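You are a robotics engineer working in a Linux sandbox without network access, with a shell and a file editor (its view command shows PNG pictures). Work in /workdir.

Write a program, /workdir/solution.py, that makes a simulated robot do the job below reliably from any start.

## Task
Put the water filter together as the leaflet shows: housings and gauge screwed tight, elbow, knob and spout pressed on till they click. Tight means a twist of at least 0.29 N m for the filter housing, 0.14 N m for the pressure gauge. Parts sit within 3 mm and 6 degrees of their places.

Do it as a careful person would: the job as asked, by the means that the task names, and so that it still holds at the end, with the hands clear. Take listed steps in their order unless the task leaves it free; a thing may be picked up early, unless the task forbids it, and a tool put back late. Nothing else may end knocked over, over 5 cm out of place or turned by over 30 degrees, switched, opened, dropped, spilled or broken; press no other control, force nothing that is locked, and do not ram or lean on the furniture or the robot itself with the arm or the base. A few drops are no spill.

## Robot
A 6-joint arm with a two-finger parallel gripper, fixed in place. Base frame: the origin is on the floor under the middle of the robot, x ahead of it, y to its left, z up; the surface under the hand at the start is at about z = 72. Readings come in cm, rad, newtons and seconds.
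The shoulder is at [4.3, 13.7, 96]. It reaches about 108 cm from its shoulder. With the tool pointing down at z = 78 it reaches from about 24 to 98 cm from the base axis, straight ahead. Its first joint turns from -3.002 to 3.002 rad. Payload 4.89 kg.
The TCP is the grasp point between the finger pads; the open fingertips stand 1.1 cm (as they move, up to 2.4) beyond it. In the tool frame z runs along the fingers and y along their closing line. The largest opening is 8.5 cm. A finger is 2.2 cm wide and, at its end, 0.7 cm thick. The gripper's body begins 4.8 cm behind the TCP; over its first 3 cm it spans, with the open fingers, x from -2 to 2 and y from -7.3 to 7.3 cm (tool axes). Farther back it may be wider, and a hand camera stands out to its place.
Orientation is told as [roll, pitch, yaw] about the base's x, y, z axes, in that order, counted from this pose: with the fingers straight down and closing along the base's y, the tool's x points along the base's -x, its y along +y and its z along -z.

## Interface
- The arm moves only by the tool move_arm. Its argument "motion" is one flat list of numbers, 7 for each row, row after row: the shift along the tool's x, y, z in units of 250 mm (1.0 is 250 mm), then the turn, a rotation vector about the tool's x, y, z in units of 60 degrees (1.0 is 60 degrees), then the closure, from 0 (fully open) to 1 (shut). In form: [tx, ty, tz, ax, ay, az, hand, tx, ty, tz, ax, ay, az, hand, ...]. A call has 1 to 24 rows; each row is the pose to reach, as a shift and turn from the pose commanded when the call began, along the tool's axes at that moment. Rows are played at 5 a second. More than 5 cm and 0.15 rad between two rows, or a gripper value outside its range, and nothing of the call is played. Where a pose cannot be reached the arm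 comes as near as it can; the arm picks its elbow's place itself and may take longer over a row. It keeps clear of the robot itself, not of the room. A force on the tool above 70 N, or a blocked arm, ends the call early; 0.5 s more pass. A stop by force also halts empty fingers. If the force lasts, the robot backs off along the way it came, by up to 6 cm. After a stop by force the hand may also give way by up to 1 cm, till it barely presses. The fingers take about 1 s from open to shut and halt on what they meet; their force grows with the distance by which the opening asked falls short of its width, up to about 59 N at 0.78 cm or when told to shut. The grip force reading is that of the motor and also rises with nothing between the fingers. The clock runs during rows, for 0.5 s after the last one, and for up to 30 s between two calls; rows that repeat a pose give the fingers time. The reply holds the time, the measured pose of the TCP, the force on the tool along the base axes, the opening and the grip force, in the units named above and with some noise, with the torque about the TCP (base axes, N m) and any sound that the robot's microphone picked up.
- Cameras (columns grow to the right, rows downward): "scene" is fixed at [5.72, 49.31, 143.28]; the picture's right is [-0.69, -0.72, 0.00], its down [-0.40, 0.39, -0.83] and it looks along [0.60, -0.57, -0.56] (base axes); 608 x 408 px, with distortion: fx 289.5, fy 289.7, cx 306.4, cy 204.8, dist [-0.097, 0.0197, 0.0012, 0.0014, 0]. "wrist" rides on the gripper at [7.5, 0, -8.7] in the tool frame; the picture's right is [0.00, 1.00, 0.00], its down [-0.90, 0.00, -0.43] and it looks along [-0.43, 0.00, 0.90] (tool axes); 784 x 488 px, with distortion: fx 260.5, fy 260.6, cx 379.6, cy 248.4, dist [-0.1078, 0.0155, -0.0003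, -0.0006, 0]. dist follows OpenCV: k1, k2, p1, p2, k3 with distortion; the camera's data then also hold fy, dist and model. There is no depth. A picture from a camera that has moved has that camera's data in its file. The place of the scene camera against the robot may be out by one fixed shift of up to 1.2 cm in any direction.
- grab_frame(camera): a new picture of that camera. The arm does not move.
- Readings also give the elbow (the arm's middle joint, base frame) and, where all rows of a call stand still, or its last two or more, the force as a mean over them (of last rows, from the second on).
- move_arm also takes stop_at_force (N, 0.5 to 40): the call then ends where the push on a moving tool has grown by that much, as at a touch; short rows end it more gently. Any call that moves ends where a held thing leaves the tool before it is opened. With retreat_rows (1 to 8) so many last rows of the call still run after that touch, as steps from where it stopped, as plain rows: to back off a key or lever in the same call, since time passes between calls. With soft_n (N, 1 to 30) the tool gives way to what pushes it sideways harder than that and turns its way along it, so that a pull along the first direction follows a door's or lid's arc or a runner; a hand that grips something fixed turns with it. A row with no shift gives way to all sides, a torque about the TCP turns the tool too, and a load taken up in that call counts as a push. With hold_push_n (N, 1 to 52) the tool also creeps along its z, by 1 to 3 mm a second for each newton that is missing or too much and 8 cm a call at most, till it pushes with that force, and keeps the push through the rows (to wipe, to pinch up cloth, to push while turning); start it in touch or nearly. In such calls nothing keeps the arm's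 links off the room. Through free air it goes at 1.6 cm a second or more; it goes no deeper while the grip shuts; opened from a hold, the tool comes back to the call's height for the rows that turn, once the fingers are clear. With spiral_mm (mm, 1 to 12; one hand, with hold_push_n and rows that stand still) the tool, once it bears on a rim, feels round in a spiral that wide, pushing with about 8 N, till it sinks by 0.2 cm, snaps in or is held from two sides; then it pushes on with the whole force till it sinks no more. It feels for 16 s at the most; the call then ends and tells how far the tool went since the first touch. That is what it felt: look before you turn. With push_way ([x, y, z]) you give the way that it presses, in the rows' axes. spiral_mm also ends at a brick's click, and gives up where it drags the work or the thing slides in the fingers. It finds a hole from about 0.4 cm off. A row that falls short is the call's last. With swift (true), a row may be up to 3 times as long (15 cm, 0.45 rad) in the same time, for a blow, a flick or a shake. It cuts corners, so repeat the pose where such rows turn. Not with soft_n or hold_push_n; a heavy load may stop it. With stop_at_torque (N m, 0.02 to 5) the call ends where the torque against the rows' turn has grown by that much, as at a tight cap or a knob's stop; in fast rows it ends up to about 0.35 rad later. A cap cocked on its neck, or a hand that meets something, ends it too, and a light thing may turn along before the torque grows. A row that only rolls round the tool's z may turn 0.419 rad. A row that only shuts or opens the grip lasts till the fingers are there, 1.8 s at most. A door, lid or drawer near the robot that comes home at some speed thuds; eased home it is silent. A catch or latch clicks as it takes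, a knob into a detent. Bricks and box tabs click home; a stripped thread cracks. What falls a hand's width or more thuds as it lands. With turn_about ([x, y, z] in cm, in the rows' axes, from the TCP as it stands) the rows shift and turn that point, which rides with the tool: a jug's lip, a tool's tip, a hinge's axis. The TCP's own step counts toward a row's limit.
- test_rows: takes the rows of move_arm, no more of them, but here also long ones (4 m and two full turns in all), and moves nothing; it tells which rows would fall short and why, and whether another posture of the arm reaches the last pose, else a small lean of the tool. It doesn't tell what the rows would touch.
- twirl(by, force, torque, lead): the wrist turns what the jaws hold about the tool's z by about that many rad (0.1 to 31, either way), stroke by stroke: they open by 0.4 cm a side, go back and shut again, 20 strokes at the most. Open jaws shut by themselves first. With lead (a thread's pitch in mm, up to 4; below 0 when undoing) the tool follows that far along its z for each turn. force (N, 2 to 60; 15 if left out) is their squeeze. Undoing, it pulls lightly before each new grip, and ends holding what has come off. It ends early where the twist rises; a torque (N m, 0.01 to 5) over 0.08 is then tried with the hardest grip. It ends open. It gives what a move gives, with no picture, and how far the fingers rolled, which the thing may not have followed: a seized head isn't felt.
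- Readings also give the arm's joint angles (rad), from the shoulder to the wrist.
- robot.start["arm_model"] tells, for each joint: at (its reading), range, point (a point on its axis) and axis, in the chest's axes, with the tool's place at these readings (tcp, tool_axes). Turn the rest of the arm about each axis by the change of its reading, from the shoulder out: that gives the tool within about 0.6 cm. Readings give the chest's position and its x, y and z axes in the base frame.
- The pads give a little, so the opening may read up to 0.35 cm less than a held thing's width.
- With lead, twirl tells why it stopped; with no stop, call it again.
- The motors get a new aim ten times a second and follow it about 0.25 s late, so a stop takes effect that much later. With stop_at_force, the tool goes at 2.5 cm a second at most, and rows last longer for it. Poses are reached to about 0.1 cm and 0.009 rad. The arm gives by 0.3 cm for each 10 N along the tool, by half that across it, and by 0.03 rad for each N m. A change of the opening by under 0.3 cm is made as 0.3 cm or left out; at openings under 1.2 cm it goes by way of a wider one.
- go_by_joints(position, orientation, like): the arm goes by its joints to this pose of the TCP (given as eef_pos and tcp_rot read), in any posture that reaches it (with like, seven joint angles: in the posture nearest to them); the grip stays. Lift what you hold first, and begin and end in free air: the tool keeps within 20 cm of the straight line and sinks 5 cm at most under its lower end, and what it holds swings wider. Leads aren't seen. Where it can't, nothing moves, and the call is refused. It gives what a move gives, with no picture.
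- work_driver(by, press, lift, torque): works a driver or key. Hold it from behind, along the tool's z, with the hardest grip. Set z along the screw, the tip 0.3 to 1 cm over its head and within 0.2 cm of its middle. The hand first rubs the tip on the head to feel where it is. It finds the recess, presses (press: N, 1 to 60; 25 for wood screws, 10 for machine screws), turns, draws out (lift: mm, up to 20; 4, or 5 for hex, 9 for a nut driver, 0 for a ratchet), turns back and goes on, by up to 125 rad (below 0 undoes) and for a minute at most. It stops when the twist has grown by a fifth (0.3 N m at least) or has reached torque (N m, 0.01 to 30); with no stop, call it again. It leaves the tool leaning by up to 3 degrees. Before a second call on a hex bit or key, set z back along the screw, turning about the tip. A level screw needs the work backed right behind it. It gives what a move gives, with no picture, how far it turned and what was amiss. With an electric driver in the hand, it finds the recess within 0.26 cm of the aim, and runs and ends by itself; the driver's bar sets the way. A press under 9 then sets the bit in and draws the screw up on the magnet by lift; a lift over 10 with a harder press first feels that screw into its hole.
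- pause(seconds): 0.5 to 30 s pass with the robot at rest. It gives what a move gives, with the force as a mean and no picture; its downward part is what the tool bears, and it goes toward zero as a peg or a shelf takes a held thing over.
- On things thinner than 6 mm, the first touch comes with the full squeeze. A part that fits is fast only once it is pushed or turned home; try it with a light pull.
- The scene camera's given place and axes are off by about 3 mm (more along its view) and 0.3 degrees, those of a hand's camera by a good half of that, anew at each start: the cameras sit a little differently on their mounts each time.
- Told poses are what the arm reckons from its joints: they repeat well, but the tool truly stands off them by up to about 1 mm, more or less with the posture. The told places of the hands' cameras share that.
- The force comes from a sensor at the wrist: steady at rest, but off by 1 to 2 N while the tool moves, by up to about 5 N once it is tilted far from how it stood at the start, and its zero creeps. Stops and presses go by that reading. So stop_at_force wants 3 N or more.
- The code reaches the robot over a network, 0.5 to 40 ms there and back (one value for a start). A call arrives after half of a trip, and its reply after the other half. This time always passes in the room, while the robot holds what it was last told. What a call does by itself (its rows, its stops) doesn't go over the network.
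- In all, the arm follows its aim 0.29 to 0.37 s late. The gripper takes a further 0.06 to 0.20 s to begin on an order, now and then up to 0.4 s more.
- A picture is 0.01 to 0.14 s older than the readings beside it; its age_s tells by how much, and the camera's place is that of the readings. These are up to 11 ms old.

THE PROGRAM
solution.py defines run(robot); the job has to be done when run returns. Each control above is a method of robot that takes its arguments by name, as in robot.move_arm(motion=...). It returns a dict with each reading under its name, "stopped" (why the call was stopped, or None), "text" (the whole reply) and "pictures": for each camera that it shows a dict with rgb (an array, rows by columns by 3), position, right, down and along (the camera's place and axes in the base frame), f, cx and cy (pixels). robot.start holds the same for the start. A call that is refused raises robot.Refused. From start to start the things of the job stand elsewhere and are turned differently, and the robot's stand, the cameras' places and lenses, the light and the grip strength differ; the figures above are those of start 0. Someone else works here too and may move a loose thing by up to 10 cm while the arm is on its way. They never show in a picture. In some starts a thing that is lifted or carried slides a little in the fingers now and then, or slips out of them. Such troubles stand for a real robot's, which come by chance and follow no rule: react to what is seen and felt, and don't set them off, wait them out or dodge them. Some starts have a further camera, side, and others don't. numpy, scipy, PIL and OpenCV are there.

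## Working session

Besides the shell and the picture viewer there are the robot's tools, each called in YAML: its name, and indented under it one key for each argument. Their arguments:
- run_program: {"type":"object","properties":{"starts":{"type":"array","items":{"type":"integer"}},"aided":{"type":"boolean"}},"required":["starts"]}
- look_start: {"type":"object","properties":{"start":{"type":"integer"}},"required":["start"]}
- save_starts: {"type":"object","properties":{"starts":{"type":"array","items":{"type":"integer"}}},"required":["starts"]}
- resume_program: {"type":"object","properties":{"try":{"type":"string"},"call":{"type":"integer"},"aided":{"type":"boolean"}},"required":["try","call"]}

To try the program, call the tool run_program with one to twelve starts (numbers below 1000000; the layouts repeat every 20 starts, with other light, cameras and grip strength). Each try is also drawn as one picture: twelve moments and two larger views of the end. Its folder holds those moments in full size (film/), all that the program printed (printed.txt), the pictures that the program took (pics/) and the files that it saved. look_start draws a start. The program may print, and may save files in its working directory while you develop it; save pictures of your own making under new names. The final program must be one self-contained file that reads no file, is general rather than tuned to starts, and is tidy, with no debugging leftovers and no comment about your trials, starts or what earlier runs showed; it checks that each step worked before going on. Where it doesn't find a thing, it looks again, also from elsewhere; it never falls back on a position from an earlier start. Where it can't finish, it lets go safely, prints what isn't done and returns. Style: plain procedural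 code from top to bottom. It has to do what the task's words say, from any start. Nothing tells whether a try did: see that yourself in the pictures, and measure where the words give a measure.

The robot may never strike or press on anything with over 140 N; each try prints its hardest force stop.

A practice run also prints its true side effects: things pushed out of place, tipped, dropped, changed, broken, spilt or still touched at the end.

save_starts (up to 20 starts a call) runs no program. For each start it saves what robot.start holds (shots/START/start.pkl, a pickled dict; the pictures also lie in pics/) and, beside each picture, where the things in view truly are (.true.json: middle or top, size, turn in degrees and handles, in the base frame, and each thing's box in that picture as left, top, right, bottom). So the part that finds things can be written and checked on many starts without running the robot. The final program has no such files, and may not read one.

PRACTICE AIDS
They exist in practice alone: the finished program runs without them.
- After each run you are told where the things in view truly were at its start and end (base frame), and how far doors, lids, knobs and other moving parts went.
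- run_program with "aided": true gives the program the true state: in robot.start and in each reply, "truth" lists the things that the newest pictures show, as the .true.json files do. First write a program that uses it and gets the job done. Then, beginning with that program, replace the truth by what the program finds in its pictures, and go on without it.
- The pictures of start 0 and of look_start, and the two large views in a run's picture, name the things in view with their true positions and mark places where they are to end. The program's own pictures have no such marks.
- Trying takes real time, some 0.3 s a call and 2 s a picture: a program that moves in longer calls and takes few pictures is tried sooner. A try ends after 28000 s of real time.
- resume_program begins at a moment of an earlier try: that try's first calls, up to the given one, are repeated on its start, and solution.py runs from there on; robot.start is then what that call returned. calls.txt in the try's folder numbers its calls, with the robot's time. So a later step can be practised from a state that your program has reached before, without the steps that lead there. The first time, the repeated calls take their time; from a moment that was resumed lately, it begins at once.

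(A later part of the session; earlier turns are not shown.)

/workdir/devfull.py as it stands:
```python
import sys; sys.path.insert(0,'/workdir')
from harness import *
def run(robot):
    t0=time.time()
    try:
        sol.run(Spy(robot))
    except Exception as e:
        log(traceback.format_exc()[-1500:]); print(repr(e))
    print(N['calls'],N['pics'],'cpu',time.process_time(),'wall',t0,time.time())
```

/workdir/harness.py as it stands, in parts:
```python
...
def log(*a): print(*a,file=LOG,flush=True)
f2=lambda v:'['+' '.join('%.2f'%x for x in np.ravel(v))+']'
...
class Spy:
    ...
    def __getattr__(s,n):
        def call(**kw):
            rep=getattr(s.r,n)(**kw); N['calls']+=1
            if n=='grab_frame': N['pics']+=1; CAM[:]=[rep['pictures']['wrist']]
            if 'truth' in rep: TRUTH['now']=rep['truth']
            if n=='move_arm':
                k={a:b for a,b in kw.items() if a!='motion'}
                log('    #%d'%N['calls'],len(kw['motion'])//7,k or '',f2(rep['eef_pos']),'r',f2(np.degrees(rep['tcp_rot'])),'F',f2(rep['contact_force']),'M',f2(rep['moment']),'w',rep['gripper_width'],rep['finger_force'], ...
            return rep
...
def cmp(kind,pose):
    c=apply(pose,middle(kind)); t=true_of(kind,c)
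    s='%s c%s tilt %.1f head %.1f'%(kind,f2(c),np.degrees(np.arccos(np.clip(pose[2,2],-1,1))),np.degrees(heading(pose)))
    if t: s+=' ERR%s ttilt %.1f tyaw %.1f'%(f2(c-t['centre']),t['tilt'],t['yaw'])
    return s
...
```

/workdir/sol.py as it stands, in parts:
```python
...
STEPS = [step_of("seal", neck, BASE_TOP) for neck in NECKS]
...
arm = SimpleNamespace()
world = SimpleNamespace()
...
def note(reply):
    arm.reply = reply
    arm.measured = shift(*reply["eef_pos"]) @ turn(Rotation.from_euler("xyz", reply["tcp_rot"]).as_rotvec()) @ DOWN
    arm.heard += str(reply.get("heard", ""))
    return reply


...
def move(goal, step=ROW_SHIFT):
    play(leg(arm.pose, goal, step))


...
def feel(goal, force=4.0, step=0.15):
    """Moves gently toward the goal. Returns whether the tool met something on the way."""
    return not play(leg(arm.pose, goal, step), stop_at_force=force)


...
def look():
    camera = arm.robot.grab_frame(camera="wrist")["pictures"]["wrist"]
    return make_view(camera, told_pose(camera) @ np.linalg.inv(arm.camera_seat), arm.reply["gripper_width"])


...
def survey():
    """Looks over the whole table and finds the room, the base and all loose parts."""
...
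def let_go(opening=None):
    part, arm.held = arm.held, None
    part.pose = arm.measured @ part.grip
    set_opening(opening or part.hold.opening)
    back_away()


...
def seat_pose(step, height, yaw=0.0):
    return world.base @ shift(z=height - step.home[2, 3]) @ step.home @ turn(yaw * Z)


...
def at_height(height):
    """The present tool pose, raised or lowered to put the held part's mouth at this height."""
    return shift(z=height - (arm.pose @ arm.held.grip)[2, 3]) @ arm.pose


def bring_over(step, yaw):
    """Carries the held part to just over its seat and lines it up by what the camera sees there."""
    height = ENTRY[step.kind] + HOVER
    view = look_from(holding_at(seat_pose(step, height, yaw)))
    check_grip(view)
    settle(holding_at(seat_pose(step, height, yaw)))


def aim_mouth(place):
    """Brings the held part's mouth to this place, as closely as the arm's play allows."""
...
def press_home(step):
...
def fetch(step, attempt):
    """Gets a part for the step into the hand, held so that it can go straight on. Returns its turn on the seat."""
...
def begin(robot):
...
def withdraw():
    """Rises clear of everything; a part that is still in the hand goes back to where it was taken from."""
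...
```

```bash
cd /workdir && awk '/^GRIP 100/{f=1} /PRINT/{if(f)exit} f' runs/028_start1/log.txt | grep -v '#   e' | cut -c1-150 | head -42; echo ......; awk '/^GRIP 122/{f=1} /^STEP 11/{if(f)exit} f' runs/028_start1/log.txt | grep -v '#   e' | cut -c1-150 | head -42
```

```text
GRIP 100 kept knob c[82.01 7.27 79.20] tilt 0.1 head 46.3 ERR[0.11 -0.03 0.00] ttilt 0.0 tyaw -65.0
    #670 2  [81.70 7.30 80.96] r [0.40 -12.20 -11.69] F [-0.20 -0.40 -0.80] M [0.05 -0.06 0.00] w 2.95 45.1  
    #671 1  [81.73 7.30 80.03] r [0.40 -12.20 -11.69] F [-0.50 -0.40 -0.80] M [0.05 -0.11 0.04] w 2.95 45.6  
    #672 8 {'stop_at_force': 3.5} [81.77 7.32 79.66] r [0.40 -12.20 -11.69] F [0.70 0.00 -1.40] M [0.06 -0.05 0.02] w 2.95 44.6 stopped in row 6: the 
    #673 1  [81.77 7.31 80.08] r [0.40 -12.20 -11.69] F [0.10 0.20 -1.20] M [-0.03 -0.02 -0.02] w 2.95 45.1  
    #674 1  [81.86 7.36 80.08] r [0.34 -12.20 -11.69] F [-0.10 0.00 -1.30] M [0.00 -0.06 -0.02] w 2.95 45.0  
    #675 8 {'stop_at_force': 3.5} [81.85 7.35 79.68] r [0.34 -12.20 -11.69] F [-0.30 -0.40 -0.70] M [0.05 -0.05 0.01] w 2.95 44.8 stopped in row 7: th
    #676 1  [81.86 7.37 80.10] r [0.40 -12.20 -11.69] F [-0.30 -0.10 -1.50] M [0.01 -0.09 -0.02] w 2.95 44.9  
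    #677 1  [81.87 7.37 80.08] r [0.40 -12.20 -11.69] F [-0.30 0.00 -1.20] M [-0.01 -0.08 -0.01] w 2.95 44.5  
    #678 1  [81.79 7.45 80.09] r [0.40 -12.20 -11.69] F [-0.30 -0.30 -1.20] M [0.03 -0.08 0.00] w 2.95 44.6  
    #679 8 {'stop_at_force': 3.5} [81.79 7.38 79.68] r [0.29 -12.20 -11.69] F [-0.20 -0.80 -0.70] M [0.04 -0.05 0.01] w 2.95 45.1 stopped in row 7: th
    #680 1  [81.80 7.39 80.15] r [0.40 -12.20 -11.69] F [-0.20 0.00 -1.10] M [0.00 -0.07 -0.01] w 2.95 45.0  
    #681 1  [81.66 7.42 79.99] r [0.40 -12.20 -11.69] F [0.00 -0.10 -1.20] M [0.02 -0.04 -0.01] w 2.95 45.1  
    #682 8 {'stop_at_force': 3.5} [81.68 7.39 79.77] r [0.29 -12.20 -11.69] F [0.00 -0.80 -0.60] M [0.07 -0.12 0.01] w 2.95 44.9 stopped in row 6: the
    #683 1  [81.63 7.50 80.09] r [0.40 -12.20 -11.69] F [0.20 -0.30 -1.40] M [0.04 -0.02 -0.01] w 2.95 45.2  
    #684 1  [81.60 7.35 80.08] r [0.40 -12.20 -11.69] F [0.50 -0.10 -1.70] M [0.00 0.00 -0.01] w 2.95 44.2  
    #685 8 {'stop_at_force': 3.5} [81.65 7.36 79.79] r [0.40 -12.20 -11.69] F [1.10 0.10 -1.00] M [-0.03 -0.01 0.00] w 2.95 44.7 stopped in row 5: the
    #686 1  [81.66 7.35 80.11] r [0.40 -12.20 -11.69] F [0.40 -0.20 -1.10] M [0.01 0.02 -0.01] w 2.95 44.9  
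    #687 1  [81.60 7.19 80.09] r [0.40 -12.20 -11.69] F [-0.30 -0.10 -1.40] M [0.02 -0.07 0.00] w 2.95 45.0  
    #688 8 {'stop_at_force': 3.5} [81.65 7.23 79.82] r [0.40 -12.20 -11.69] F [0.70 0.40 -0.90] M [0.04 -0.03 0.01] w 2.95 44.8 stopped in row 5: the 
    #689 1  [81.56 7.18 80.14] r [0.40 -12.20 -11.69] F [0.10 0.10 -1.10] M [-0.03 -0.01 -0.01] w 2.95 44.9  
    #690 1  [81.74 7.27 80.04] r [0.29 -12.20 -11.69] F [-0.50 -0.10 -1.20] M [0.00 -0.10 0.00] w 2.95 44.6  
    #691 1  [81.79 7.18 80.03] r [0.40 -12.20 -11.69] F [-0.50 -0.10 -1.10] M [0.00 -0.10 0.00] w 2.95 45.0  
    #692 8 {'stop_at_force': 3.5} [81.78 7.21 79.75] r [0.40 -12.20 -11.69] F [-0.20 0.20 -0.60] M [0.03 -0.07 0.02] w 2.95 45.1 stopped in row 6: the
    #693 1  [81.78 7.24 80.07] r [0.40 -12.20 -11.69] F [-0.30 -0.30 -1.10] M [0.04 -0.08 -0.01] w 2.95 45.2  
    #694 1  [81.92 7.21 80.01] r [0.40 -12.20 -11.69] F [0.20 -0.30 -1.10] M [0.04 -0.01 0.00] w 2.95 45.1  
    #695 1  [82.00 7.26 80.13] r [0.40 -12.20 -11.69] F [0.10 -0.50 -1.30] M [0.06 -0.03 0.02] w 2.95 45.0  
    #696 9 {'stop_at_force': 3.5} [81.98 7.25 79.81] r [0.40 -12.20 -11.69] F [-0.10 0.00 -0.60] M [0.01 0.00 0.01] w 2.95 44.5 stopped in row 6: the 
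    #697 1  [81.99 7.25 80.13] r [0.40 -12.20 -11.69] F [0.10 -0.10 -1.10] M [0.01 -0.03 -0.01] w 2.95 44.4  
    #698 1  [81.96 7.50 80.00] r [0.34 -12.20 -11.69] F [-0.10 -0.10 -0.50] M [0.02 -0.04 0.00] w 2.95 44.3  
    #699 8 {'stop_at_force': 3.5} [81.95 7.48 79.81] r [0.40 -12.20 -11.69] F [0.30 0.00 -0.60] M [-0.01 0.01 0.02] w 2.95 44.9 stopped in row 5: the 
    #700 1  [81.95 7.47 80.13] r [0.40 -12.20 -11.69] F [0.20 -0.30 -1.20] M [0.04 0.00 0.01] w 2.95 44.8  
    #701 1  [81.90 7.55 80.03] r [0.40 -12.20 -11.69] F [0.50 -0.40 -1.20] M [0.06 0.02 0.00] w 2.95 44.9  
    #702 1  [81.83 7.63 80.15] r [0.29 -12.20 -11.69] F [0.60 -0.20 -1.40] M [0.03 0.05 -0.01] w 2.95 44.6  
    #703 8 {'stop_at_force': 3.5} [81.85 7.64 79.91] r [0.40 -12.20 -11.69] F [0.30 0.10 -0.50] M [-0.01 0.02 -0.01] w 2.95 44.6 stopped in row 5: the
    #704 1  [81.85 7.62 80.07] r [0.40 -12.20 -11.69] F [0.10 -0.10 -1.00] M [0.00 -0.03 0.00] w 2.95 45.0  
    #705 1  [81.64 7.59 80.09] r [0.40 -12.32 -11.69] F [0.00 -0.20 -1.70] M [0.01 -0.05 0.00] w 2.95 45.1  
    #706 9 {'stop_at_force': 3.5} [81.63 7.61 79.90] r [0.40 -12.20 -11.69] F [-0.70 0.20 -0.30] M [-0.02 -0.11 0.00] w 2.95 44.2 stopped in row 5: th
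    #707 1  [81.65 7.60 80.11] r [0.40 -12.20 -11.69] F [-0.10 0.00 -1.20] M [-0.02 -0.05 -0.01] w 2.95 44.8  
    #708 1  [81.56 7.51 80.09] r [0.40 -12.20 -11.69] F [0.20 0.00 -1.00] M [0.00 0.01 -0.01] w 2.95 44.9  
    #709 1  [81.56 7.52 80.08] r [0.40 -12.20 -11.69] F [0.10 0.10 -1.10] M [-0.01 -0.02 -0.01] w 2.95 44.8  
    #710 1  [81.46 7.48 80.09] r [0.40 -12.20 -11.69] F [0.00 0.00 -1.10] M [-0.02 -0.01 -0.01] w 2.95 44.8  
......
GRIP 122 kept knob c[82.05 7.23 79.12] tilt 0.2 head 46.1 ERR[0.05 -0.07 -0.08] ttilt 0.0 tyaw -66.0
    #807 2  [81.84 7.29 80.86] r [0.11 -12.32 -12.49] F [-0.30 -0.60 -0.30] M [0.08 -0.06 0.04] w 2.95 43.5  
    #808 1  [81.85 7.29 79.99] r [0.11 -12.32 -12.49] F [0.10 0.00 -0.40] M [0.00 0.01 0.01] w 2.95 42.9  
    #809 9 {'stop_at_force': 3.5} [81.85 7.32 79.08] r [0.11 -12.32 -12.49] F [0.30 -0.10 -0.80] M [0.03 0.01 0.02] w 2.95 43.1  
    #810 7 {'stop_at_force': 3.5} [81.85 7.29 78.69] r [0.11 -12.32 -12.49] F [0.70 0.20 -0.40] M [0.01 -0.02 0.02] w 2.95 43.2 stopped in row 7: the 
    #811 1  [81.85 7.29 78.68] r [0.11 -12.32 -12.49] F [0.20 -0.10 1.60] M [0.01 -0.02 0.03] w 2.95 42.9  
    #812 1  [81.85 7.29 78.68] r [0.23 -12.38 -12.49] F [1.90 1.50 3.00] M [0.01 -0.04 0.02] w 2.95 42.8  
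    #813 1  [81.84 7.29 78.68] r [0.17 -12.49 -12.38] F [0.70 1.20 6.60] M [0.05 -0.06 0.03] w 2.95 43.1  
    #814 1  [81.85 7.29 78.67] r [0.17 -12.49 -12.38] F [0.40 1.10 8.90] M [0.06 0.00 0.04] w 2.95 42.7  
    #815 1  [81.86 7.28 78.67] r [0.17 -12.61 -12.49] F [0.20 1.30 10.60] M [0.03 0.03 0.03] w 2.95 43.1  
    #816 1  [81.86 7.28 78.67] r [0.17 -12.61 -12.38] F [-0.90 1.40 12.40] M [0.04 -0.01 0.03] w 2.95 43.3  
    #817 1  [81.85 7.28 78.66] r [0.23 -12.72 -12.49] F [0.20 -0.40 14.30] M [0.01 0.01 0.02] w 2.95 42.9  
    #818 1  [81.87 7.28 78.65] r [0.29 -12.72 -12.49] F [-1.90 0.90 17.90] M [0.08 0.01 0.04] w 2.95 43.1  
    #819 1  [81.87 7.29 78.65] r [0.23 -12.89 -12.49] F [-0.80 -0.20 19.70] M [0.00 0.03 0.02] w 2.95 43.2  
    #820 1  [81.86 7.34 78.55] r [0.11 -12.72 -12.43] F [-2.00 -0.50 20.00] M [0.04 0.04 0.06] w 2.95 43.2  snap
    #821 1  [81.87 7.34 78.55] r [0.23 -12.72 -12.43] F [-1.00 1.30 10.70] M [0.02 -0.11 0.05] w 2.95 42.8  
    #822 1  [81.86 7.34 78.55] r [0.11 -12.72 -12.32] F [-0.30 -0.30 -0.70] M [0.03 -0.05 0.02] w 4.36 0.0  
    #823 2  [80.72 7.54 82.79] r [0.11 -11.97 -12.26] F [-0.20 -0.10 -0.80] M [0.00 -0.06 0.00] w 4.36 0.1  
```

```bash
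cd /workdir && grep -h 'SEEN 10[5-6]' runs/028_start0/log.txt; awk '/^GRIP 106/{f=1} /PRINT/{if(f)exit} f' runs/028_start0/log.txt | grep -v '#   e' | cut -c1-150 | head -14; ls runs/028_start0/pics | wc -l; du -sh runs; df -h /workdir | tail -1; cat sheet.py
```

```text
  SEEN 105 1.0 sup 0.26 d [0.06 0.00 -0.32] rot -0.2
  SEEN 106 0.05 sup 0.30 d [0.00 0.00 0.00] rot -0.0
  SEEN 106 1.0 sup 0.53 d [-0.38 0.00 0.82] rot 4.1
GRIP 106 CHANGED from knob c[77.08 10.48 79.16] tilt 0.2 head -105.6 ERR[-0.02 -0.02 -0.04] ttilt 0.0 tyaw -107.0 to knob c[77.60 10.47 78.42] tilt 4.
    #694 2  [76.04 10.48 81.67] r [0.29 -15.70 -1.38] F [1.00 0.20 -1.00] M [-0.01 0.11 -0.01] w 2.96 56.7  
    #695 1  [76.09 10.54 80.78] r [0.29 -15.58 -1.38] F [1.00 0.00 -0.40] M [0.02 0.13 0.03] w 2.96 57.2  
    #696 8 {'stop_at_force': 3.5} [76.10 10.51 79.88] r [0.29 -15.70 -1.38] F [2.20 0.30 1.80] M [0.03 0.15 0.04] w 2.96 57.2  
    #697 7 {'stop_at_force': 3.5} [76.09 10.51 79.88] r [0.29 -15.58 -1.38] F [1.70 0.10 0.40] M [0.02 0.21 0.04] w 2.96 56.7 stopped in row 3: the fo
    #698 1  [76.09 10.51 79.88] r [0.23 -15.70 -1.38] F [1.10 0.00 2.80] M [0.01 0.15 0.03] w 2.96 57.6  
    #699 1  [76.08 10.51 79.88] r [0.23 -15.81 -1.38] F [0.80 0.30 4.70] M [-0.02 0.16 0.03] w 2.96 57.1  
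    #700 1  [76.08 10.51 79.88] r [0.23 -15.87 -1.38] F [-0.30 -0.10 8.70] M [0.03 0.14 0.05] w 2.96 57.2  
    #701 1  [76.08 10.51 79.87] r [0.17 -15.99 -1.38] F [-0.70 0.00 10.70] M [0.00 0.14 0.04] w 2.96 57.0  
    #702 1  [76.07 10.51 79.87] r [0.17 -15.99 -1.38] F [-1.30 0.30 12.50] M [-0.04 0.13 0.02] w 2.96 57.4  
    #703 1  [76.07 10.51 79.87] r [0.17 -16.10 -1.38] F [-1.90 0.70 14.40] M [-0.10 0.12 0.01] w 2.96 57.0  
    #704 1  [76.07 10.51 79.87] r [0.11 -16.21 -1.38] F [-3.10 0.30 18.40] M [-0.05 0.15 0.03] w 2.96 57.4  
    #705 1  [76.07 10.51 79.87] r [0.17 -16.10 -1.38] F [-5.30 1.70 20.80] M [-0.01 0.19 0.02] w 2.96 57.0  
    #706 1  [76.07 10.51 79.87] r [0.11 -16.27 -1.43] F [-4.40 0.20 22.20] M [-0.03 0.13 0.02] w 2.96 57.1  
394
315M	runs
/dev/vda        252G  1.8G   80G   3% /
import cv2,glob,numpy as np,sys
# usage: sheet.py [run-prefix|-] first last [crop]
a=sys.argv[1:]
d=sorted(glob.glob('runs/'+(a[0] if a and a[0]!='-' else '')+'*'))[-1]
fs=sorted(glob.glob(d+'/pics/*wrist.png'))
fs=fs[int(a[1]):int(a[2])] if len(a)>2 else fs[1:]
crop=a[3] if len(a)>3 else 'c'
ims=[]
for f in fs:
    im=cv2.imread(f)
    im=im[100:400,190:590].copy() if crop=='c' else cv2.resize(im,(523,325),interpolation=cv2.INTER_AREA)
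    cv2.putText(im,f.split('/')[-1][:-10],(4,16),0,.55,(0,255,255),2); ims.append(im)
n=4 if crop=='c' else 3
ims+=[ims[0]*0]*(-len(ims)%n)
cv2.imwrite('v/a.png',np.vstack([np.hstack(ims[i:i+n]) for i in range(0,len(ims),n)])); print(d,len(fs))
```

```bash
cd /workdir
cat > solution.py <<'EOF'
import sys; sys.path.insert(0,'/workdir')
from harness import *
def raw(n=1,**k):
    rep=sol.note(arm.robot.move_arm(motion=[0,0,0,0,0,0,1-arm.opening/8.5]*n,**k)); arm.pose=arm.measured
    log('RAW',k,rep['time'],'|',rep['stopped'],'|',[l for l in rep['text'].split('\n') if not l.startswith(('time','eef','tcp','contact','moment','gripper','finger','joint','elbow','chest'))]); return rep
def run(robot):
    try:
        sol.begin(Spy(robot)); sol.survey()
        for step in (STEPS[10],STEPS[11],STEPS[12]):
            try:
                sol.bring_over(step,sol.fetch(step,0))
                for k,off in enumerate([(0.1,0),(0,0.2),(-0.3,0),(0,-0.4),(0.35,0.35)]):
                    sol.aim_mouth(seat_pose(step,77.25)[:3,3]+np.r_[off,0]); 
                    c=feel(at_height(76.3),3.5,0.12)
                    log('OFF',off,c,f2((arm.measured@arm.held.grip)[:3,3]-seat_pose(step,0)[:3,3]),arm.reply['time'])
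                    way=(-arm.pose[2,:3]).tolist()
                    raw(2,hold_push_n=8,spiral_mm=[3,5,5,6,8][k],push_way=way)
                    log('  ->',f2((arm.measured@arm.held.grip)[:3,3]-seat_pose(step,0)[:3,3]),f2(arm.reply['contact_force']),arm.heard)
                    if arm.heard: break
                    move(at_height(77.4),0.5)
                    v=sol.look(); log('   ',cmp(step.kind,v.tool@arm.held.grip))
                if not arm.heard: sol.press_home(step)
                else: let_go()
                arm.heard=''; world.parts=[p for p in world.parts if p.kind!=step.kind]
            except Setback as e:
                log('SETBACK',e); sol.withdraw()
    except Exception as e:
        log(traceback.format_exc()[-1500:]); print(repr(e))
EOF
```

```text
(no output)
```

run_program:
  starts: [1,2]
  aided: true

```text
start 1: the program ran to its end; ended at 532 s after 347 calls; force stops 0; side effects: none; picture: runs/029_start1/film.png
truly, at the start (base frame, cm): filter base middle [86.3, 11.8, 75.4], turned -88.0 degrees; housing seal middle [74.2, 49.5, 73.6], turned -90.0 degrees; sediment cartridge middle [85.1, -21.9, 77.8], turned 136.0 degrees; housing seal middle [74.2, 42.4, 73.6], turned -90.0 degrees; carbon cartridge middle [87.4, -32.5, 77.2], turned 150.0 degrees; housing seal middle [74.2, 35.3, 73.6], turned -90.0 degrees; softener cartridge middle [70.5, 13.2, 77.2], turned -7.0 degrees; filter housing middle [89.8, 42.8, 75.4], turned 84.0 degrees; filter housing middle [82.2, 42.4, 79.0], turned -90.0 degrees; filter housing middle [56.1, 22.2, 74.8], turned 90.0 degrees; inlet elbow middle [74.3, 19.9, 72.9], turned -14.0 degrees; pressure gauge middle [80.9, -8.4, 74.3], turned 38.0 degrees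; valve knob middle [76.1, -20.7, 73.7], turned -112.0 degrees; swan spout middle [94.9, -18.7, 73.4], turned -132.0 degrees
truly, at the end (base frame, cm): filter base middle [86.2, 11.8, 75.4], turned -89.0 degrees; housing seal middle [74.2, 49.5, 73.6], turned -90.0 degrees; sediment cartridge middle [85.1, -21.9, 77.8], turned 136.0 degrees; housing seal middle [74.2, 42.4, 73.6], turned -90.0 degrees; housing seal middle [74.2, 35.3, 73.6], turned -90.0 degrees; softener cartridge middle [70.5, 13.2, 77.2], turned -7.0 degrees; filter housing middle [89.8, 42.8, 75.4], turned 84.0 degrees; filter housing middle [82.2, 42.4, 79.0], turned -90.0 degrees; filter housing middle [56.1, 22.2, 74.8], turned 90.0 degrees; inlet elbow middle [81.6, 23.6, 77.4], turned -89.0 degrees; pressure gauge middle [80.9, -8.4, 74.3], turned 38.0 degrees; valve knob middle [81.9, 7.4, 76.9], turned -68.0 degrees; swan spout middle [79.6, 0.1, 82.7], turned -79.0 degrees; draining tray middle [78.7, -15.6, 72.9], turned -90.0 degrees; leaflet middle [104.2, 17.4, 85.3], turned -90.0 degrees; draining tray middle [78.7, 42.4, 72.7], turned -90.0 degrees

start 2: the program ran to its end; ended at 565 s after 361 calls; force stops 0; side effects: none; picture: runs/029_start2/film.png
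truly, at the start (base frame, cm): filter base middle [71.8, 9.4, 75.4], turned -90.0 degrees; housing seal middle [59.0, 43.9, 73.6], turned -88.0 degrees; sediment cartridge middle [58.2, -37.4, 77.2], turned 45.0 degrees; housing seal middle [59.3, 36.8, 73.6], turned -88.0 degrees; carbon cartridge middle [74.6, -27.3, 77.8], turned -170.0 degrees; housing seal middle [59.5, 29.7, 73.6], turned -88.0 degrees; softener cartridge middle [92.5, -13.9, 77.2], turned -165.0 degrees; filter housing middle [74.7, 37.7, 75.4], turned -119.0 degrees; filter housing middle [67.3, 37.1, 79.0], turned -88.0 degrees; filter housing middle [54.3, 14.9, 74.8], turned 152.0 degrees; inlet elbow middle [82.7, -31.4, 72.9], turned 92.0 degrees; pressure gauge middle [55.7, -0.6, 73.7], turned -73.0 degrees; valve knob middle [70.7, -14.1, 73.7], turned -156.0 degrees; swan spout middle [62.7, -15.0, 73.4], turned -38.0 degrees; draining tray middle [63.7, -20.6, 72.9], turned -90.0 degrees; leaflet middle [89.2, 12.4, 85.3], turned -90.0 degrees
truly, at the end (base frame, cm): filter base middle [71.7, 9.3, 75.4], turned -90.0 degrees; housing seal middle [59.0, 43.9, 73.6], turned -88.0 degrees; sediment cartridge middle [58.2, -37.4, 77.2], turned 45.0 degrees; housing seal middle [59.3, 36.8, 73.6], turned -88.0 degrees; carbon cartridge middle [86.0, -22.7, 77.2], turned -170.0 degrees; housing seal middle [59.5, 29.7, 73.6], turned -88.0 degrees; softener cartridge middle [92.5, -13.9, 77.2], turned -165.0 degrees; filter housing middle [74.7, 37.7, 75.4], turned -119.0 degrees; filter housing middle [67.3, 37.1, 79.0], turned -88.0 degrees; filter housing middle [54.3, 14.9, 74.8], turned 152.0 degrees; inlet elbow middle [67.4, 21.2, 77.4], turned -91.0 degrees; pressure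 gauge middle [55.7, -0.6, 73.7], turned -73.0 degrees; valve knob middle [67.3, 5.0, 76.9], turned -168.0 degrees; swan spout middle [64.8, -1.5, 82.7], turned -97.0 degrees; draining tray middle [63.7, -20.6, 72.9], turned -90.0 degrees; leaflet middle [89.2, 12.4, 85.3], turned -90.0 degrees
```

```bash
cd /workdir; for s in 1 2; do ./L 029_start$s | grep -v '^PLAN\|^HOVER\|^MOUTH\|SEEN' | cut -c1-260; done
```

```text
/workdir/runs/029_start1
SURVEY 37s base [86.36 11.81] 1.79 ([86.3, 11.8, 75.4], -88.0) mount [-0.06 0.38 -0.11] [0.06 -0.02 -0.07]
   soft1.93 knob2.20 elbo2.26 hous2.28 hous1.93 hous1.57 carb1.52 seal2.07 seal2.11 seal2.04 sedi1.73 gaug1.96 spou1.35
INSPECT 1s knob c[76.15 -20.77 73.68] tilt 0.0 head -0.0 ERR[0.05 -0.07 -0.02] ttilt 0.0 tyaw -112.0 merit 2.17 sup 0.56 agr 0.81 [17, 18, 19]
REF knob c[76.16 -20.76 73.68] tilt 0.0 head -0.1 ERR[0.06 -0.06 -0.02] ttilt 0.0 tyaw -112.0
GRIP 22 kept knob c[82.05 7.26 79.23] tilt 0.2 head 46.7 ERR[0.05 -0.04 -0.07] ttilt 0.0 tyaw -65.0
OFF (0.1, 0) True [0.11 0.04 76.84] 110.9
RAW {'hold_push_n': 8, 'spiral_mm': 3, 'push_way': [-0.003999989333341865, -5.421010862427522e-20, 0.9999920000106666]} 116.6 | stopped in row 2: it sank and bears again, or is held from two sides; the commanded pose is now the measured one | ['mean force: [-1
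  -> [0.06 0.01 75.90] [0.20 0.40 0.30] 
    knob c[82.00 7.30 78.43] tilt 0.7 head 46.8 ERR[0.00 -0.00 -0.07] ttilt 1.0 tyaw -65.0
OFF (0, 0.2) True [0.07 0.14 76.90] 122.3
RAW {'hold_push_n': 8, 'spiral_mm': 5, 'push_way': [0.008999878500492074, -0.002999874001004397, 0.9999550004589979]} 126.4 | stopped in row 2: it sank and bears again, or is held from two sides; the commanded pose is now the measured one | ['mean force: [-0.3
  -> [0.12 0.02 75.90] [-0.10 -0.80 0.40] 
    knob c[82.08 7.32 78.45] tilt 0.8 head 46.7 ERR[0.08 0.02 -0.05] ttilt 1.0 tyaw -65.0
OFF (-0.3, 0) True [-0.18 -0.01 77.05] 132.1
RAW {'hold_push_n': 8, 'spiral_mm': 5, 'push_way': [0.011999712002073592, -2.168404344971009e-19, 0.9999280008639958]} 136.5 | stopped in row 2: it sank and bears again, or is held from two sides; the commanded pose is now the measured one | ['mean force: [0.1
  -> [0.07 0.02 75.93] [-0.30 -0.20 1.20] 
    knob c[82.03 7.31 78.46] tilt 1.3 head 46.7 ERR[0.03 0.01 -0.04] ttilt 3.0 tyaw -66.0
OFF (0, -0.4) True [0.06 -0.35 77.06] 141.8
RAW {'hold_push_n': 8, 'spiral_mm': 6, 'push_way': [0.02099845653403382, -0.0, 0.9997795081032559]} 147.1 | stopped in row 2: it sank and bears again, or is held from two sides; the commanded pose is now the measured one | ['mean force: [-0.63, 0.02, 5.44]', '
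  -> [0.07 -0.02 75.90] [0.20 -0.10 1.00] 
    knob c[82.01 7.27 78.45] tilt 1.0 head 46.7 ERR[0.01 -0.03 -0.05] ttilt 2.0 tyaw -67.0
OFF (0.35, 0.35) True [0.37 0.31 77.06] 152.6
RAW {'hold_push_n': 8, 'spiral_mm': 8, 'push_way': [0.01399954267114851, -0.006999256850280214, 0.9998775041016486]} 157.9 | stopped in row 2: it sank and bears again, or is held from two sides; the commanded pose is now the measured one | ['mean force: [-1.16
  -> [0.11 0.01 75.87] [0.00 -0.30 1.00] 
    knob c[82.07 7.32 78.44] tilt 1.0 head 46.6 ERR[0.07 0.02 -0.06] ttilt 2.0 tyaw -67.0
INSPECT 2s elbow c[74.42 19.87 72.90] tilt 90.1 head 164.3 ERR[0.12 -0.03 -0.00] ttilt 90.0 tyaw -14.0 merit 2.19 sup 0.62 agr 0.78 [28, 29, 30]
REF elbow c[74.37 19.84 72.86] tilt 89.3 head 164.1 ERR[0.07 -0.06 -0.04] ttilt 90.0 tyaw -15.0
GRIP 33 kept elbow c[52.04 -5.23 76.04] tilt 89.8 head -0.4 ERR[-0.16 0.07 -0.06] ttilt 90.0 tyaw 180.0
INSPECT 1s elbow c[52.01 -5.28 72.89] tilt 90.5 head -0.7 ERR[-0.19 -0.08 -0.01] ttilt 90.0 tyaw -180.0 merit 2.34 sup 0.71 agr 0.84 [34, 35, 36]
REF elbow c[52.13 -5.31 72.93] tilt 90.6 head -0.4 ERR[-0.17 -0.11 0.03] ttilt 90.0 tyaw -180.0
GRIP 39 kept elbow c[51.96 2.72 76.58] tilt 0.1 head 76.9 ERR[-0.04 -0.18 -0.12] ttilt 1.0 tyaw -99.0
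INSPECT 1s elbow c[51.94 2.67 73.59] tilt 0.0 head 82.0 ERR[-0.06 -0.23 -0.01] ttilt 0.0 tyaw -99.0 merit 2.25 sup 0.69 agr 0.79 [40, 41, 42]
REF elbow c[51.94 2.67 73.57] tilt 0.0 head 81.5 ERR[-0.06 -0.13 -0.03] ttilt 0.0 tyaw -99.0
GRIP 45 kept elbow c[81.46 23.35 79.73] tilt 0.4 head 91.9 ERR[-0.04 -0.15 -0.07] ttilt 0.0 tyaw -88.0
OFF (0.1, 0) True [0.05 0.03 76.85] 305.7
RAW {'hold_push_n': 8, 'spiral_mm': 3, 'push_way': [0.0029999955000020247, 0.0069999113337542666, 0.999971000213666]} 309.6 | stopped in row 2: it sank and bears again, or is held from two sides; the commanded pose is now the measured one | ['mean force: [-1.6
  -> [0.06 0.03 75.86] [0.00 -0.40 0.00] 
    elbow c[81.49 23.42 78.95] tilt 0.4 head 91.9 ERR[-0.01 -0.08 -0.05] ttilt 0.0 tyaw -88.0
OFF (0, 0.2) True [0.03 0.17 76.91] 313.7
RAW {'hold_push_n': 8, 'spiral_mm': 5, 'push_way': [0.006999942833473391, 2.710505431213761e-20, 0.9999755001000414]} 316.7 | stopped in row 2: it sank and bears again, or is held from two sides; the commanded pose is now the measured one | ['mean force: [-1.4
  -> [0.06 0.07 75.88] [0.10 -0.40 0.10] 
    elbow c[81.50 23.43 78.95] tilt 0.5 head 91.9 ERR[-0.00 -0.17 -0.05] ttilt 1.0 tyaw -88.0
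OFF (-0.3, 0) True [-0.22 0.01 77.07] 322.2
RAW {'hold_push_n': 8, 'spiral_mm': 5, 'push_way': [0.0029999955000020243, 0.006999911333754265, 0.999971000213666]} 326.0 | stopped in row 2: it sank and bears again, or is held from two sides; the commanded pose is now the measured one | ['mean force: [-0.24
  -> [-0.04 0.06 75.87] [-0.30 -0.30 0.40] 
    elbow c[81.49 23.46 78.97] tilt 1.3 head 91.9 ERR[-0.01 -0.14 -0.13] ttilt 2.0 tyaw -88.0
OFF (0, -0.4) True [-0.02 -0.44 77.03] 331.5
RAW {'hold_push_n': 8, 'spiral_mm': 6, 'push_way': [0.02099845653403382, 0.008997894100211033, 0.9997390173064916]} 336.9 | stopped in row 2: it sank and bears again, or is held from two sides; the commanded pose is now the measured one | ['mean force: [-0.61,
  -> [0.01 0.07 75.86] [0.00 -0.60 1.00] 
    elbow c[81.43 23.43 78.94] tilt 1.1 head 92.0 ERR[-0.07 -0.17 -0.16] ttilt 2.0 tyaw -88.0
OFF (0.35, 0.35) True [0.33 0.31 77.01] 341.7
RAW {'hold_push_n': 8, 'spiral_mm': 8, 'push_way': [0.019998666693333077, -0.001999598680266746, 0.9997980070672309]} 347.9 | stopped in row 2: it sank and bears again, or is held from two sides; the commanded pose is now the measured one | ['mean force: [-0.7
  -> [0.09 0.03 75.81] [0.10 -0.30 0.00] 
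    elbow c[81.51 23.39 78.94] tilt 1.5 head 91.9 ERR[0.01 -0.11 -0.16] ttilt 1.0 tyaw -88.0
INSPECT 2s spout c[94.95 -18.69 73.57] tilt 85.9 head 78.5 ERR[0.05 0.01 0.17] ttilt 83.0 tyaw -132.0 merit 1.64 sup 0.46 agr 0.57 [51, 52, 53]
REF spout c[94.95 -18.72 73.53] tilt 85.1 head 78.6 ERR[0.05 -0.02 0.13] ttilt 83.0 tyaw -132.0
GRIP 56 kept spout c[79.70 0.38 84.91] tilt 0.0 head -178.0 ERR[-0.00 0.18 0.01] ttilt 2.0 tyaw -79.0
OFF (0.1, 0) True [0.15 -0.02 77.03] 422.1
RAW {'hold_push_n': 8, 'spiral_mm': 3, 'push_way': [0.7713756445675686, 0.0012727593252384595, 0.6363788141128425]} 425.3 | stopped in row 2: it sank and bears again, or is held from two sides; the commanded pose is now the measured one | ['mean force: [-3.82,
  -> [0.03 0.02 75.94] [-2.30 -1.40 1.20] 
    spout c[79.78 0.52 84.23] tilt 0.8 head -178.6 ERR[-0.02 0.22 -0.07] ttilt 2.0 tyaw -80.0
OFF (0, 0.2) True [0.03 0.07 76.84] 429.3
RAW {'hold_push_n': 8, 'spiral_mm': 5, 'push_way': [0.7827049080993921, 0.0056014612377616735, 0.6223677774990635]} 436.1 | stopped in row 2: it sank and bears again, or is held from two sides; the commanded pose is now the measured one | ['mean force: [-2.89,
  -> [-0.05 0.06 75.90] [-2.30 -1.20 1.70] 
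    spout c[79.66 0.56 84.21] tilt 0.8 head -178.3 ERR[-0.04 0.16 -0.09] ttilt 3.0 tyaw -79.0
OFF (-0.3, 0) True [-0.19 0.06 76.82] 441.1
RAW {'hold_push_n': 8, 'spiral_mm': 5, 'push_way': [0.7814585575514652, -0.005615538523599861, 0.6239318781378884]} 459.8 | None | ['mean force: [-1.31, -0.82, 6.49]', 'the tool went since the first touch: [0.11, -0.04, -0.14]']
  -> [-0.15 -0.08 75.77] [-4.30 -7.30 9.00] 
    spout c[79.62 0.76 83.90] tilt 0.6 head -178.4 ERR[0.02 0.26 -0.20] ttilt 3.0 tyaw -78.0
OFF (0, -0.4) True [0.03 -0.35 77.00] 465.4
RAW {'hold_push_n': 8, 'spiral_mm': 6, 'push_way': [0.7795831723537041, 0.000626298608199849, 0.6262983994335192]} 470.9 | stopped in row 2: it sank and bears again, or is held from two sides; the commanded pose is now the measured one | ['mean force: [-2.71, 
  -> [-0.17 -0.14 75.77] [-2.50 -0.90 1.30] 
    spout c[79.64 0.44 84.28] tilt 1.3 head -179.0 ERR[-0.06 0.34 -0.22] ttilt 1.0 tyaw -78.0
OFF (0.35, 0.35) True [0.36 0.32 76.93] 476.6
RAW {'hold_push_n': 8, 'spiral_mm': 8, 'push_way': [0.7839481278287302, 0.015519041582451931, 0.6206323325626782]} 492.5 | stopped in row 2: it sank and bears again, or is held from two sides; the commanded pose is now the measured one | ['mean force: [-2.18, 
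  -> [-0.16 -0.12 75.70] [-2.70 -0.70 1.80] 
    spout c[79.64 0.64 84.22] tilt 2.7 head -179.1 ERR[-0.06 0.34 -0.28] ttilt 3.0 tyaw -78.0
/workdir/runs/029_start2
SURVEY 36s base [71.86 9.47] -0.18 ([71.8, 9.4, 75.4], -90.0) mount [0.02 0.38 -0.47] [0.06 0.33 -0.03]
   soft2.00 knob2.22 elbo2.13 hous2.43 hous2.00 hous1.70 carb1.90 seal2.13 seal2.12 seal2.03 sedi1.54 gaug2.04 spou1.05
INSPECT 1s knob c[70.69 -14.02 73.69] tilt 0.0 head -0.0 ERR[-0.01 0.08 -0.01] ttilt 0.0 tyaw -156.0 merit 2.21 sup 0.60 agr 0.81 [17, 18, 19]
REF knob c[70.65 -14.10 73.69] tilt 0.0 head -0.0 ERR[-0.05 -0.00 -0.01] ttilt 0.0 tyaw -156.0
GRIP 22 kept knob c[67.36 5.12 79.22] tilt 0.2 head -14.9 ERR[-0.04 0.02 0.02] ttilt 0.0 tyaw -171.0
OFF (0.1, 0) True [0.03 0.01 76.87] 102.7
RAW {'hold_push_n': 8, 'spiral_mm': 3, 'push_way': [0.0029999955000020247, 0.0019999896666796834, 0.9999935000130415]} 105.8 | stopped in row 2: it sank and bears again, or is held from two sides; the commanded pose is now the measured one | ['mean force: [-1.
  -> [0.01 -0.01 75.89] [-0.70 0.80 1.10] 
    knob c[67.39 5.02 78.48] tilt 0.3 head -15.5 ERR[-0.01 0.02 -0.02] ttilt 0.0 tyaw -171.0
OFF (0, 0.2) True [-0.03 0.14 76.96] 109.8
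RAW {'hold_push_n': 8, 'spiral_mm': 5, 'push_way': [0.006999942833473392, 0.001999949666899683, 0.9999735001497081]} 113.7 | stopped in row 2: it sank and bears again, or is held from two sides; the commanded pose is now the measured one | ['mean force: [-1.7,
  -> [0.02 -0.06 75.89] [-0.70 0.30 2.30] 
    knob c[67.30 5.04 78.51] tilt 1.0 head -15.5 ERR[-0.10 0.04 0.01] ttilt 1.0 tyaw -171.0
OFF (-0.3, 0) True [-0.15 -0.05 76.93] 119.4
RAW {'hold_push_n': 8, 'spiral_mm': 5, 'push_way': [0.008999878500492076, 0.013998975693497444, 0.9998615058429388]} 123.9 | stopped in row 2: it sank and bears again, or is held from two sides; the commanded pose is now the measured one | ['mean force: [0.77,
  -> [-0.04 -0.03 75.90] [0.10 0.60 1.90] 
    knob c[67.23 5.05 78.46] tilt 1.1 head -15.5 ERR[-0.07 0.05 -0.04] ttilt 1.0 tyaw -171.0
OFF (0, -0.4) True [0.01 -0.39 77.05] 128.4
RAW {'hold_push_n': 8, 'spiral_mm': 6, 'push_way': [0.011999712002073592, 0.013998534716171736, 0.9998300095204522]} 133.9 | stopped in row 2: it sank and bears again, or is held from two sides; the commanded pose is now the measured one | ['mean force: [-0.96
  -> [-0.03 -0.08 75.87] [-0.60 0.80 1.70] 
    knob c[67.24 4.99 78.43] tilt 1.0 head -15.5 ERR[-0.06 -0.01 -0.07] ttilt 1.0 tyaw -170.0
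OFF (0.35, 0.35) True [0.31 0.26 77.03] 139.4
RAW {'hold_push_n': 8, 'spiral_mm': 8, 'push_way': [0.015999317342071412, 0.008998726540619471, 0.999831508187872]} 145.7 | stopped in row 2: it sank and bears again, or is held from two sides; the commanded pose is now the measured one | ['mean force: [-1.05,
  -> [0.06 -0.03 75.86] [-0.30 -0.30 2.30] 
    knob c[67.29 5.07 78.47] tilt 1.1 head -15.6 ERR[-0.01 0.07 -0.13] ttilt 1.0 tyaw -169.0
INSPECT 1s elbow c[82.60 -31.19 72.82] tilt 90.6 head -88.9 ERR[-0.10 0.21 -0.08] ttilt 90.0 tyaw 92.0 merit 2.33 sup 0.67 agr 0.86 [28, 29, 30]
INSPECT 1s carbon c[74.64 -27.20 77.81] tilt 0.1 head 0.1 ERR[0.04 0.10 0.01] ttilt 0.0 tyaw -170.0 merit 1.85 sup 0.68 agr 0.72 [31, 32, 33]
REF carbon c[74.60 -27.18 77.78] tilt 0.0 head 0.1 ERR[0.00 0.12 -0.12] ttilt 1.0 tyaw -170.0
GRIP 36 kept carbon c[85.94 -22.55 80.32] tilt 0.0 head 0.1 ERR[-0.06 0.05 -0.08] ttilt 1.0 tyaw -170.0
INSPECT 1s elbow c[82.62 -31.18 72.84] tilt 91.5 head -88.8 ERR[-0.08 0.22 -0.06] ttilt 90.0 tyaw 92.0 merit 2.34 sup 0.68 agr 0.86 [37, 38, 39]
REF elbow c[82.58 -31.16 72.90] tilt 92.1 head -88.7 ERR[-0.02 0.24 0.00] ttilt 90.0 tyaw 92.0
GRIP 42 kept elbow c[47.93 19.48 76.01] tilt 90.0 head 180.0 ERR[0.13 0.08 0.01] ttilt 88.0 tyaw 1.0
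INSPECT 1s elbow c[47.81 19.59 72.96] tilt 90.8 head 179.5 ERR[0.11 0.19 0.06] ttilt 90.0 tyaw 1.0 merit 2.25 sup 0.65 agr 0.81 [43, 44, 45]
REF elbow c[47.80 19.58 72.97] tilt 91.7 head 179.7 ERR[0.10 0.08 0.07] ttilt 90.0 tyaw 0.0
GRIP 48 kept elbow c[47.93 3.54 76.08] tilt 90.0 head 0.3 ERR[-0.17 -0.06 0.08] ttilt 88.0 tyaw -180.0
INSPECT 1s elbow c[48.01 3.59 72.89] tilt 90.1 head -0.3 ERR[-0.19 -0.01 -0.01] ttilt 90.0 tyaw -180.0 merit 2.40 sup 0.73 agr 0.86 [49, 50, 51]
REF elbow c[47.97 3.63 72.92] tilt 89.9 head -0.2 ERR[-0.23 0.03 0.02] ttilt 90.0 tyaw -180.0
GRIP 54 kept elbow c[48.02 3.49 76.62] tilt 0.3 head -15.5 ERR[-0.18 0.09 0.02] ttilt 1.0 tyaw 168.0
INSPECT 1s elbow c[48.02 3.48 73.56] tilt 0.2 head -11.5 ERR[-0.18 0.08 -0.04] ttilt 0.0 tyaw 168.0 merit 2.37 sup 0.76 agr 0.83 [55, 56, 57]
REF elbow c[48.05 3.54 73.56] tilt 0.3 head -11.4 ERR[-0.15 0.14 -0.04] ttilt 0.0 tyaw 168.0
GRIP 60 kept elbow c[67.41 21.19 79.63] tilt 0.2 head 89.9 ERR[-0.09 -0.11 -0.07] ttilt 0.0 tyaw -91.0
OFF (0.1, 0) True [0.05 0.01 76.85] 384.9
RAW {'hold_push_n': 8, 'spiral_mm': 3, 'push_way': [0.006999942833473392, -0.0, 0.9999755001000414]} 388.7 | stopped in row 2: it sank and bears again, or is held from two sides; the commanded pose is now the measured one | ['mean force: [-1.51, -0.13, 6.54]',
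  -> [0.08 -0.04 75.88] [-0.10 -0.60 1.90] 
    elbow c[67.37 21.11 79.01] tilt 0.6 head 89.8 ERR[-0.13 -0.09 0.01] ttilt 0.0 tyaw -91.0
OFF (0, 0.2) True [0.06 0.18 76.96] 394.2
RAW {'hold_push_n': 8, 'spiral_mm': 5, 'push_way': [0.014999437506328088, -0.0059992890167708725, 0.999869504188315]} 398.6 | stopped in row 2: it sank and bears again, or is held from two sides; the commanded pose is now the measured one | ['mean force: [-1.3
  -> [0.09 0.00 75.87] [0.30 -0.10 1.20] 
    elbow c[67.40 21.16 78.97] tilt 0.7 head 89.8 ERR[-0.10 -0.14 -0.03] ttilt 2.0 tyaw -91.0
OFF (-0.3, 0) True [-0.22 0.01 77.04] 403.3
RAW {'hold_push_n': 8, 'spiral_mm': 5, 'push_way': [0.015999317342071415, 0.003999477345629744, 0.9998640037652867]} 407.4 | stopped in row 2: it sank and bears again, or is held from two sides; the commanded pose is now the measured one | ['mean force: [-0.23
  -> [0.01 0.01 75.82] [-0.20 -0.40 1.20] 
    elbow c[67.34 21.19 79.01] tilt 1.9 head 89.8 ERR[-0.06 -0.11 -0.09] ttilt 3.0 tyaw -91.0
OFF (0, -0.4) True [-0.05 -0.41 77.04] 413.1
RAW {'hold_push_n': 8, 'spiral_mm': 6, 'push_way': [0.029995500202495657, 0.017990929060588162, 0.999388111015505]} 418.4 | stopped in row 2: it sank and bears again, or is held from two sides; the commanded pose is now the measured one | ['mean force: [-0.83,
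  -> [0.02 0.02 75.84] [-0.90 0.30 1.20] 
    elbow c[67.27 21.17 79.00] tilt 2.0 head 89.8 ERR[-0.13 -0.13 -0.10] ttilt 3.0 tyaw -91.0
OFF (0.35, 0.35) True [0.33 0.28 77.00] 423.9
RAW {'hold_push_n': 8, 'spiral_mm': 8, 'push_way': [0.036991558411180805, 0.011991499136223424, 0.9992436282282605]} 430.1 | stopped in row 2: it sank and bears again, or is held from two sides; the commanded pose is now the measured one | ['mean force: [-1.32
  -> [0.09 -0.03 75.82] [-0.80 -0.60 1.20] 
    elbow c[67.42 21.17 78.96] tilt 1.9 head 89.7 ERR[-0.08 -0.13 -0.14] ttilt 2.0 tyaw -91.0
INSPECT 2s spout c[62.60 -14.89 73.69] tilt 91.2 head 40.5 ERR[-0.10 0.11 0.29] ttilt 93.0 tyaw -38.0 merit 1.06 sup 0.41 agr 0.35 [66, 67, 68]
REF spout c[62.68 -14.82 73.61] tilt 90.9 head 39.7 ERR[-0.12 0.08 0.21] ttilt 93.0 tyaw -21.0
GRIP 71 kept spout c[64.94 -1.76 84.94] tilt 0.2 head 179.5 ERR[0.04 -0.16 -0.16] ttilt 2.0 tyaw -93.0
OFF (0.1, 0) True [0.03 0.07 76.81] 491.5
RAW {'hold_push_n': 8, 'spiral_mm': 3, 'push_way': [0.8354768708184326, 1.1102230246251565e-16, 0.549525612075943]} 494.5 | stopped in row 2: it sank and bears again, or is held from two sides; the commanded pose is now the measured one | ['mean force: [2.51, 
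  -> [-0.02 0.05 75.83] [3.30 -0.50 3.60] 
    spout c[65.00 -1.86 84.25] tilt 1.5 head -179.9 ERR[0.10 -0.16 -0.15] ttilt 1.0 tyaw -92.0
OFF (0, 0.2) True [0.00 0.12 76.77] 498.8
RAW {'hold_push_n': 8, 'spiral_mm': 5, 'push_way': [0.8441619667155564, -0.011257025074995208, 0.5359700116026874]} 517.0 | None | ['mean force: [3.3, -0.54, 9.2]', 'the tool went since the first touch: [-0.11, -0.41, -0.11]']
  -> [-0.01 -0.25 75.72] [7.60 5.40 10.70] 
    spout c[64.78 -2.36 83.98] tilt 1.5 head 179.9 ERR[0.08 -0.06 -0.22] ttilt 6.0 tyaw -97.0
OFF (-0.3, 0) True [-0.35 -0.08 76.96] 522.6
RAW {'hold_push_n': 8, 'spiral_mm': 5, 'push_way': [0.8441619667155564, -0.009113060689512675, 0.5360107518285367]} 528.6 | stopped in row 2: it sank and bears again, or is held from two sides; the commanded pose is now the measured one | ['mean force: [3.19, 
  -> [-0.07 -0.13 75.76] [4.40 0.30 4.20] 
    spout c[64.90 -2.09 84.23] tilt 1.8 head 180.0 ERR[0.00 -0.29 -0.27] ttilt 3.0 tyaw -98.0
OFF (0, -0.4) True [0.02 -0.33 76.79] 533.6
RAW {'hold_push_n': 8, 'spiral_mm': 6, 'push_way': [0.8489525071846122, -0.007398326389892296, 0.5284173590180301]} 536.8 | stopped in row 2: it sank and bears again, or is held from two sides; the commanded pose is now the measured one | ['mean force: [3.2, 0
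  -> [-0.06 -0.27 75.80] [3.40 0.10 3.40] 
    spout c[64.93 -2.28 84.26] tilt 2.2 head -180.0 ERR[0.03 -0.18 -0.34] ttilt 6.0 tyaw -98.0
OFF (0.35, 0.35) True [0.27 0.25 76.97] 542.6
RAW {'hold_push_n': 8, 'spiral_mm': 8, 'push_way': [0.8526309617594114, -0.008359860608980807, 0.5224467013771065]} 549.6 | stopped in row 2: it sank and bears again, or is held from two sides; the commanded pose is now the measured one | ['mean force: [3.87, 
  -> [-0.04 -0.02 75.74] [3.70 -0.60 4.50] 
    spout c[64.96 -2.09 84.21] tilt 3.0 head -179.5 ERR[0.06 -0.29 -0.29] ttilt 3.0 tyaw -97.0
```

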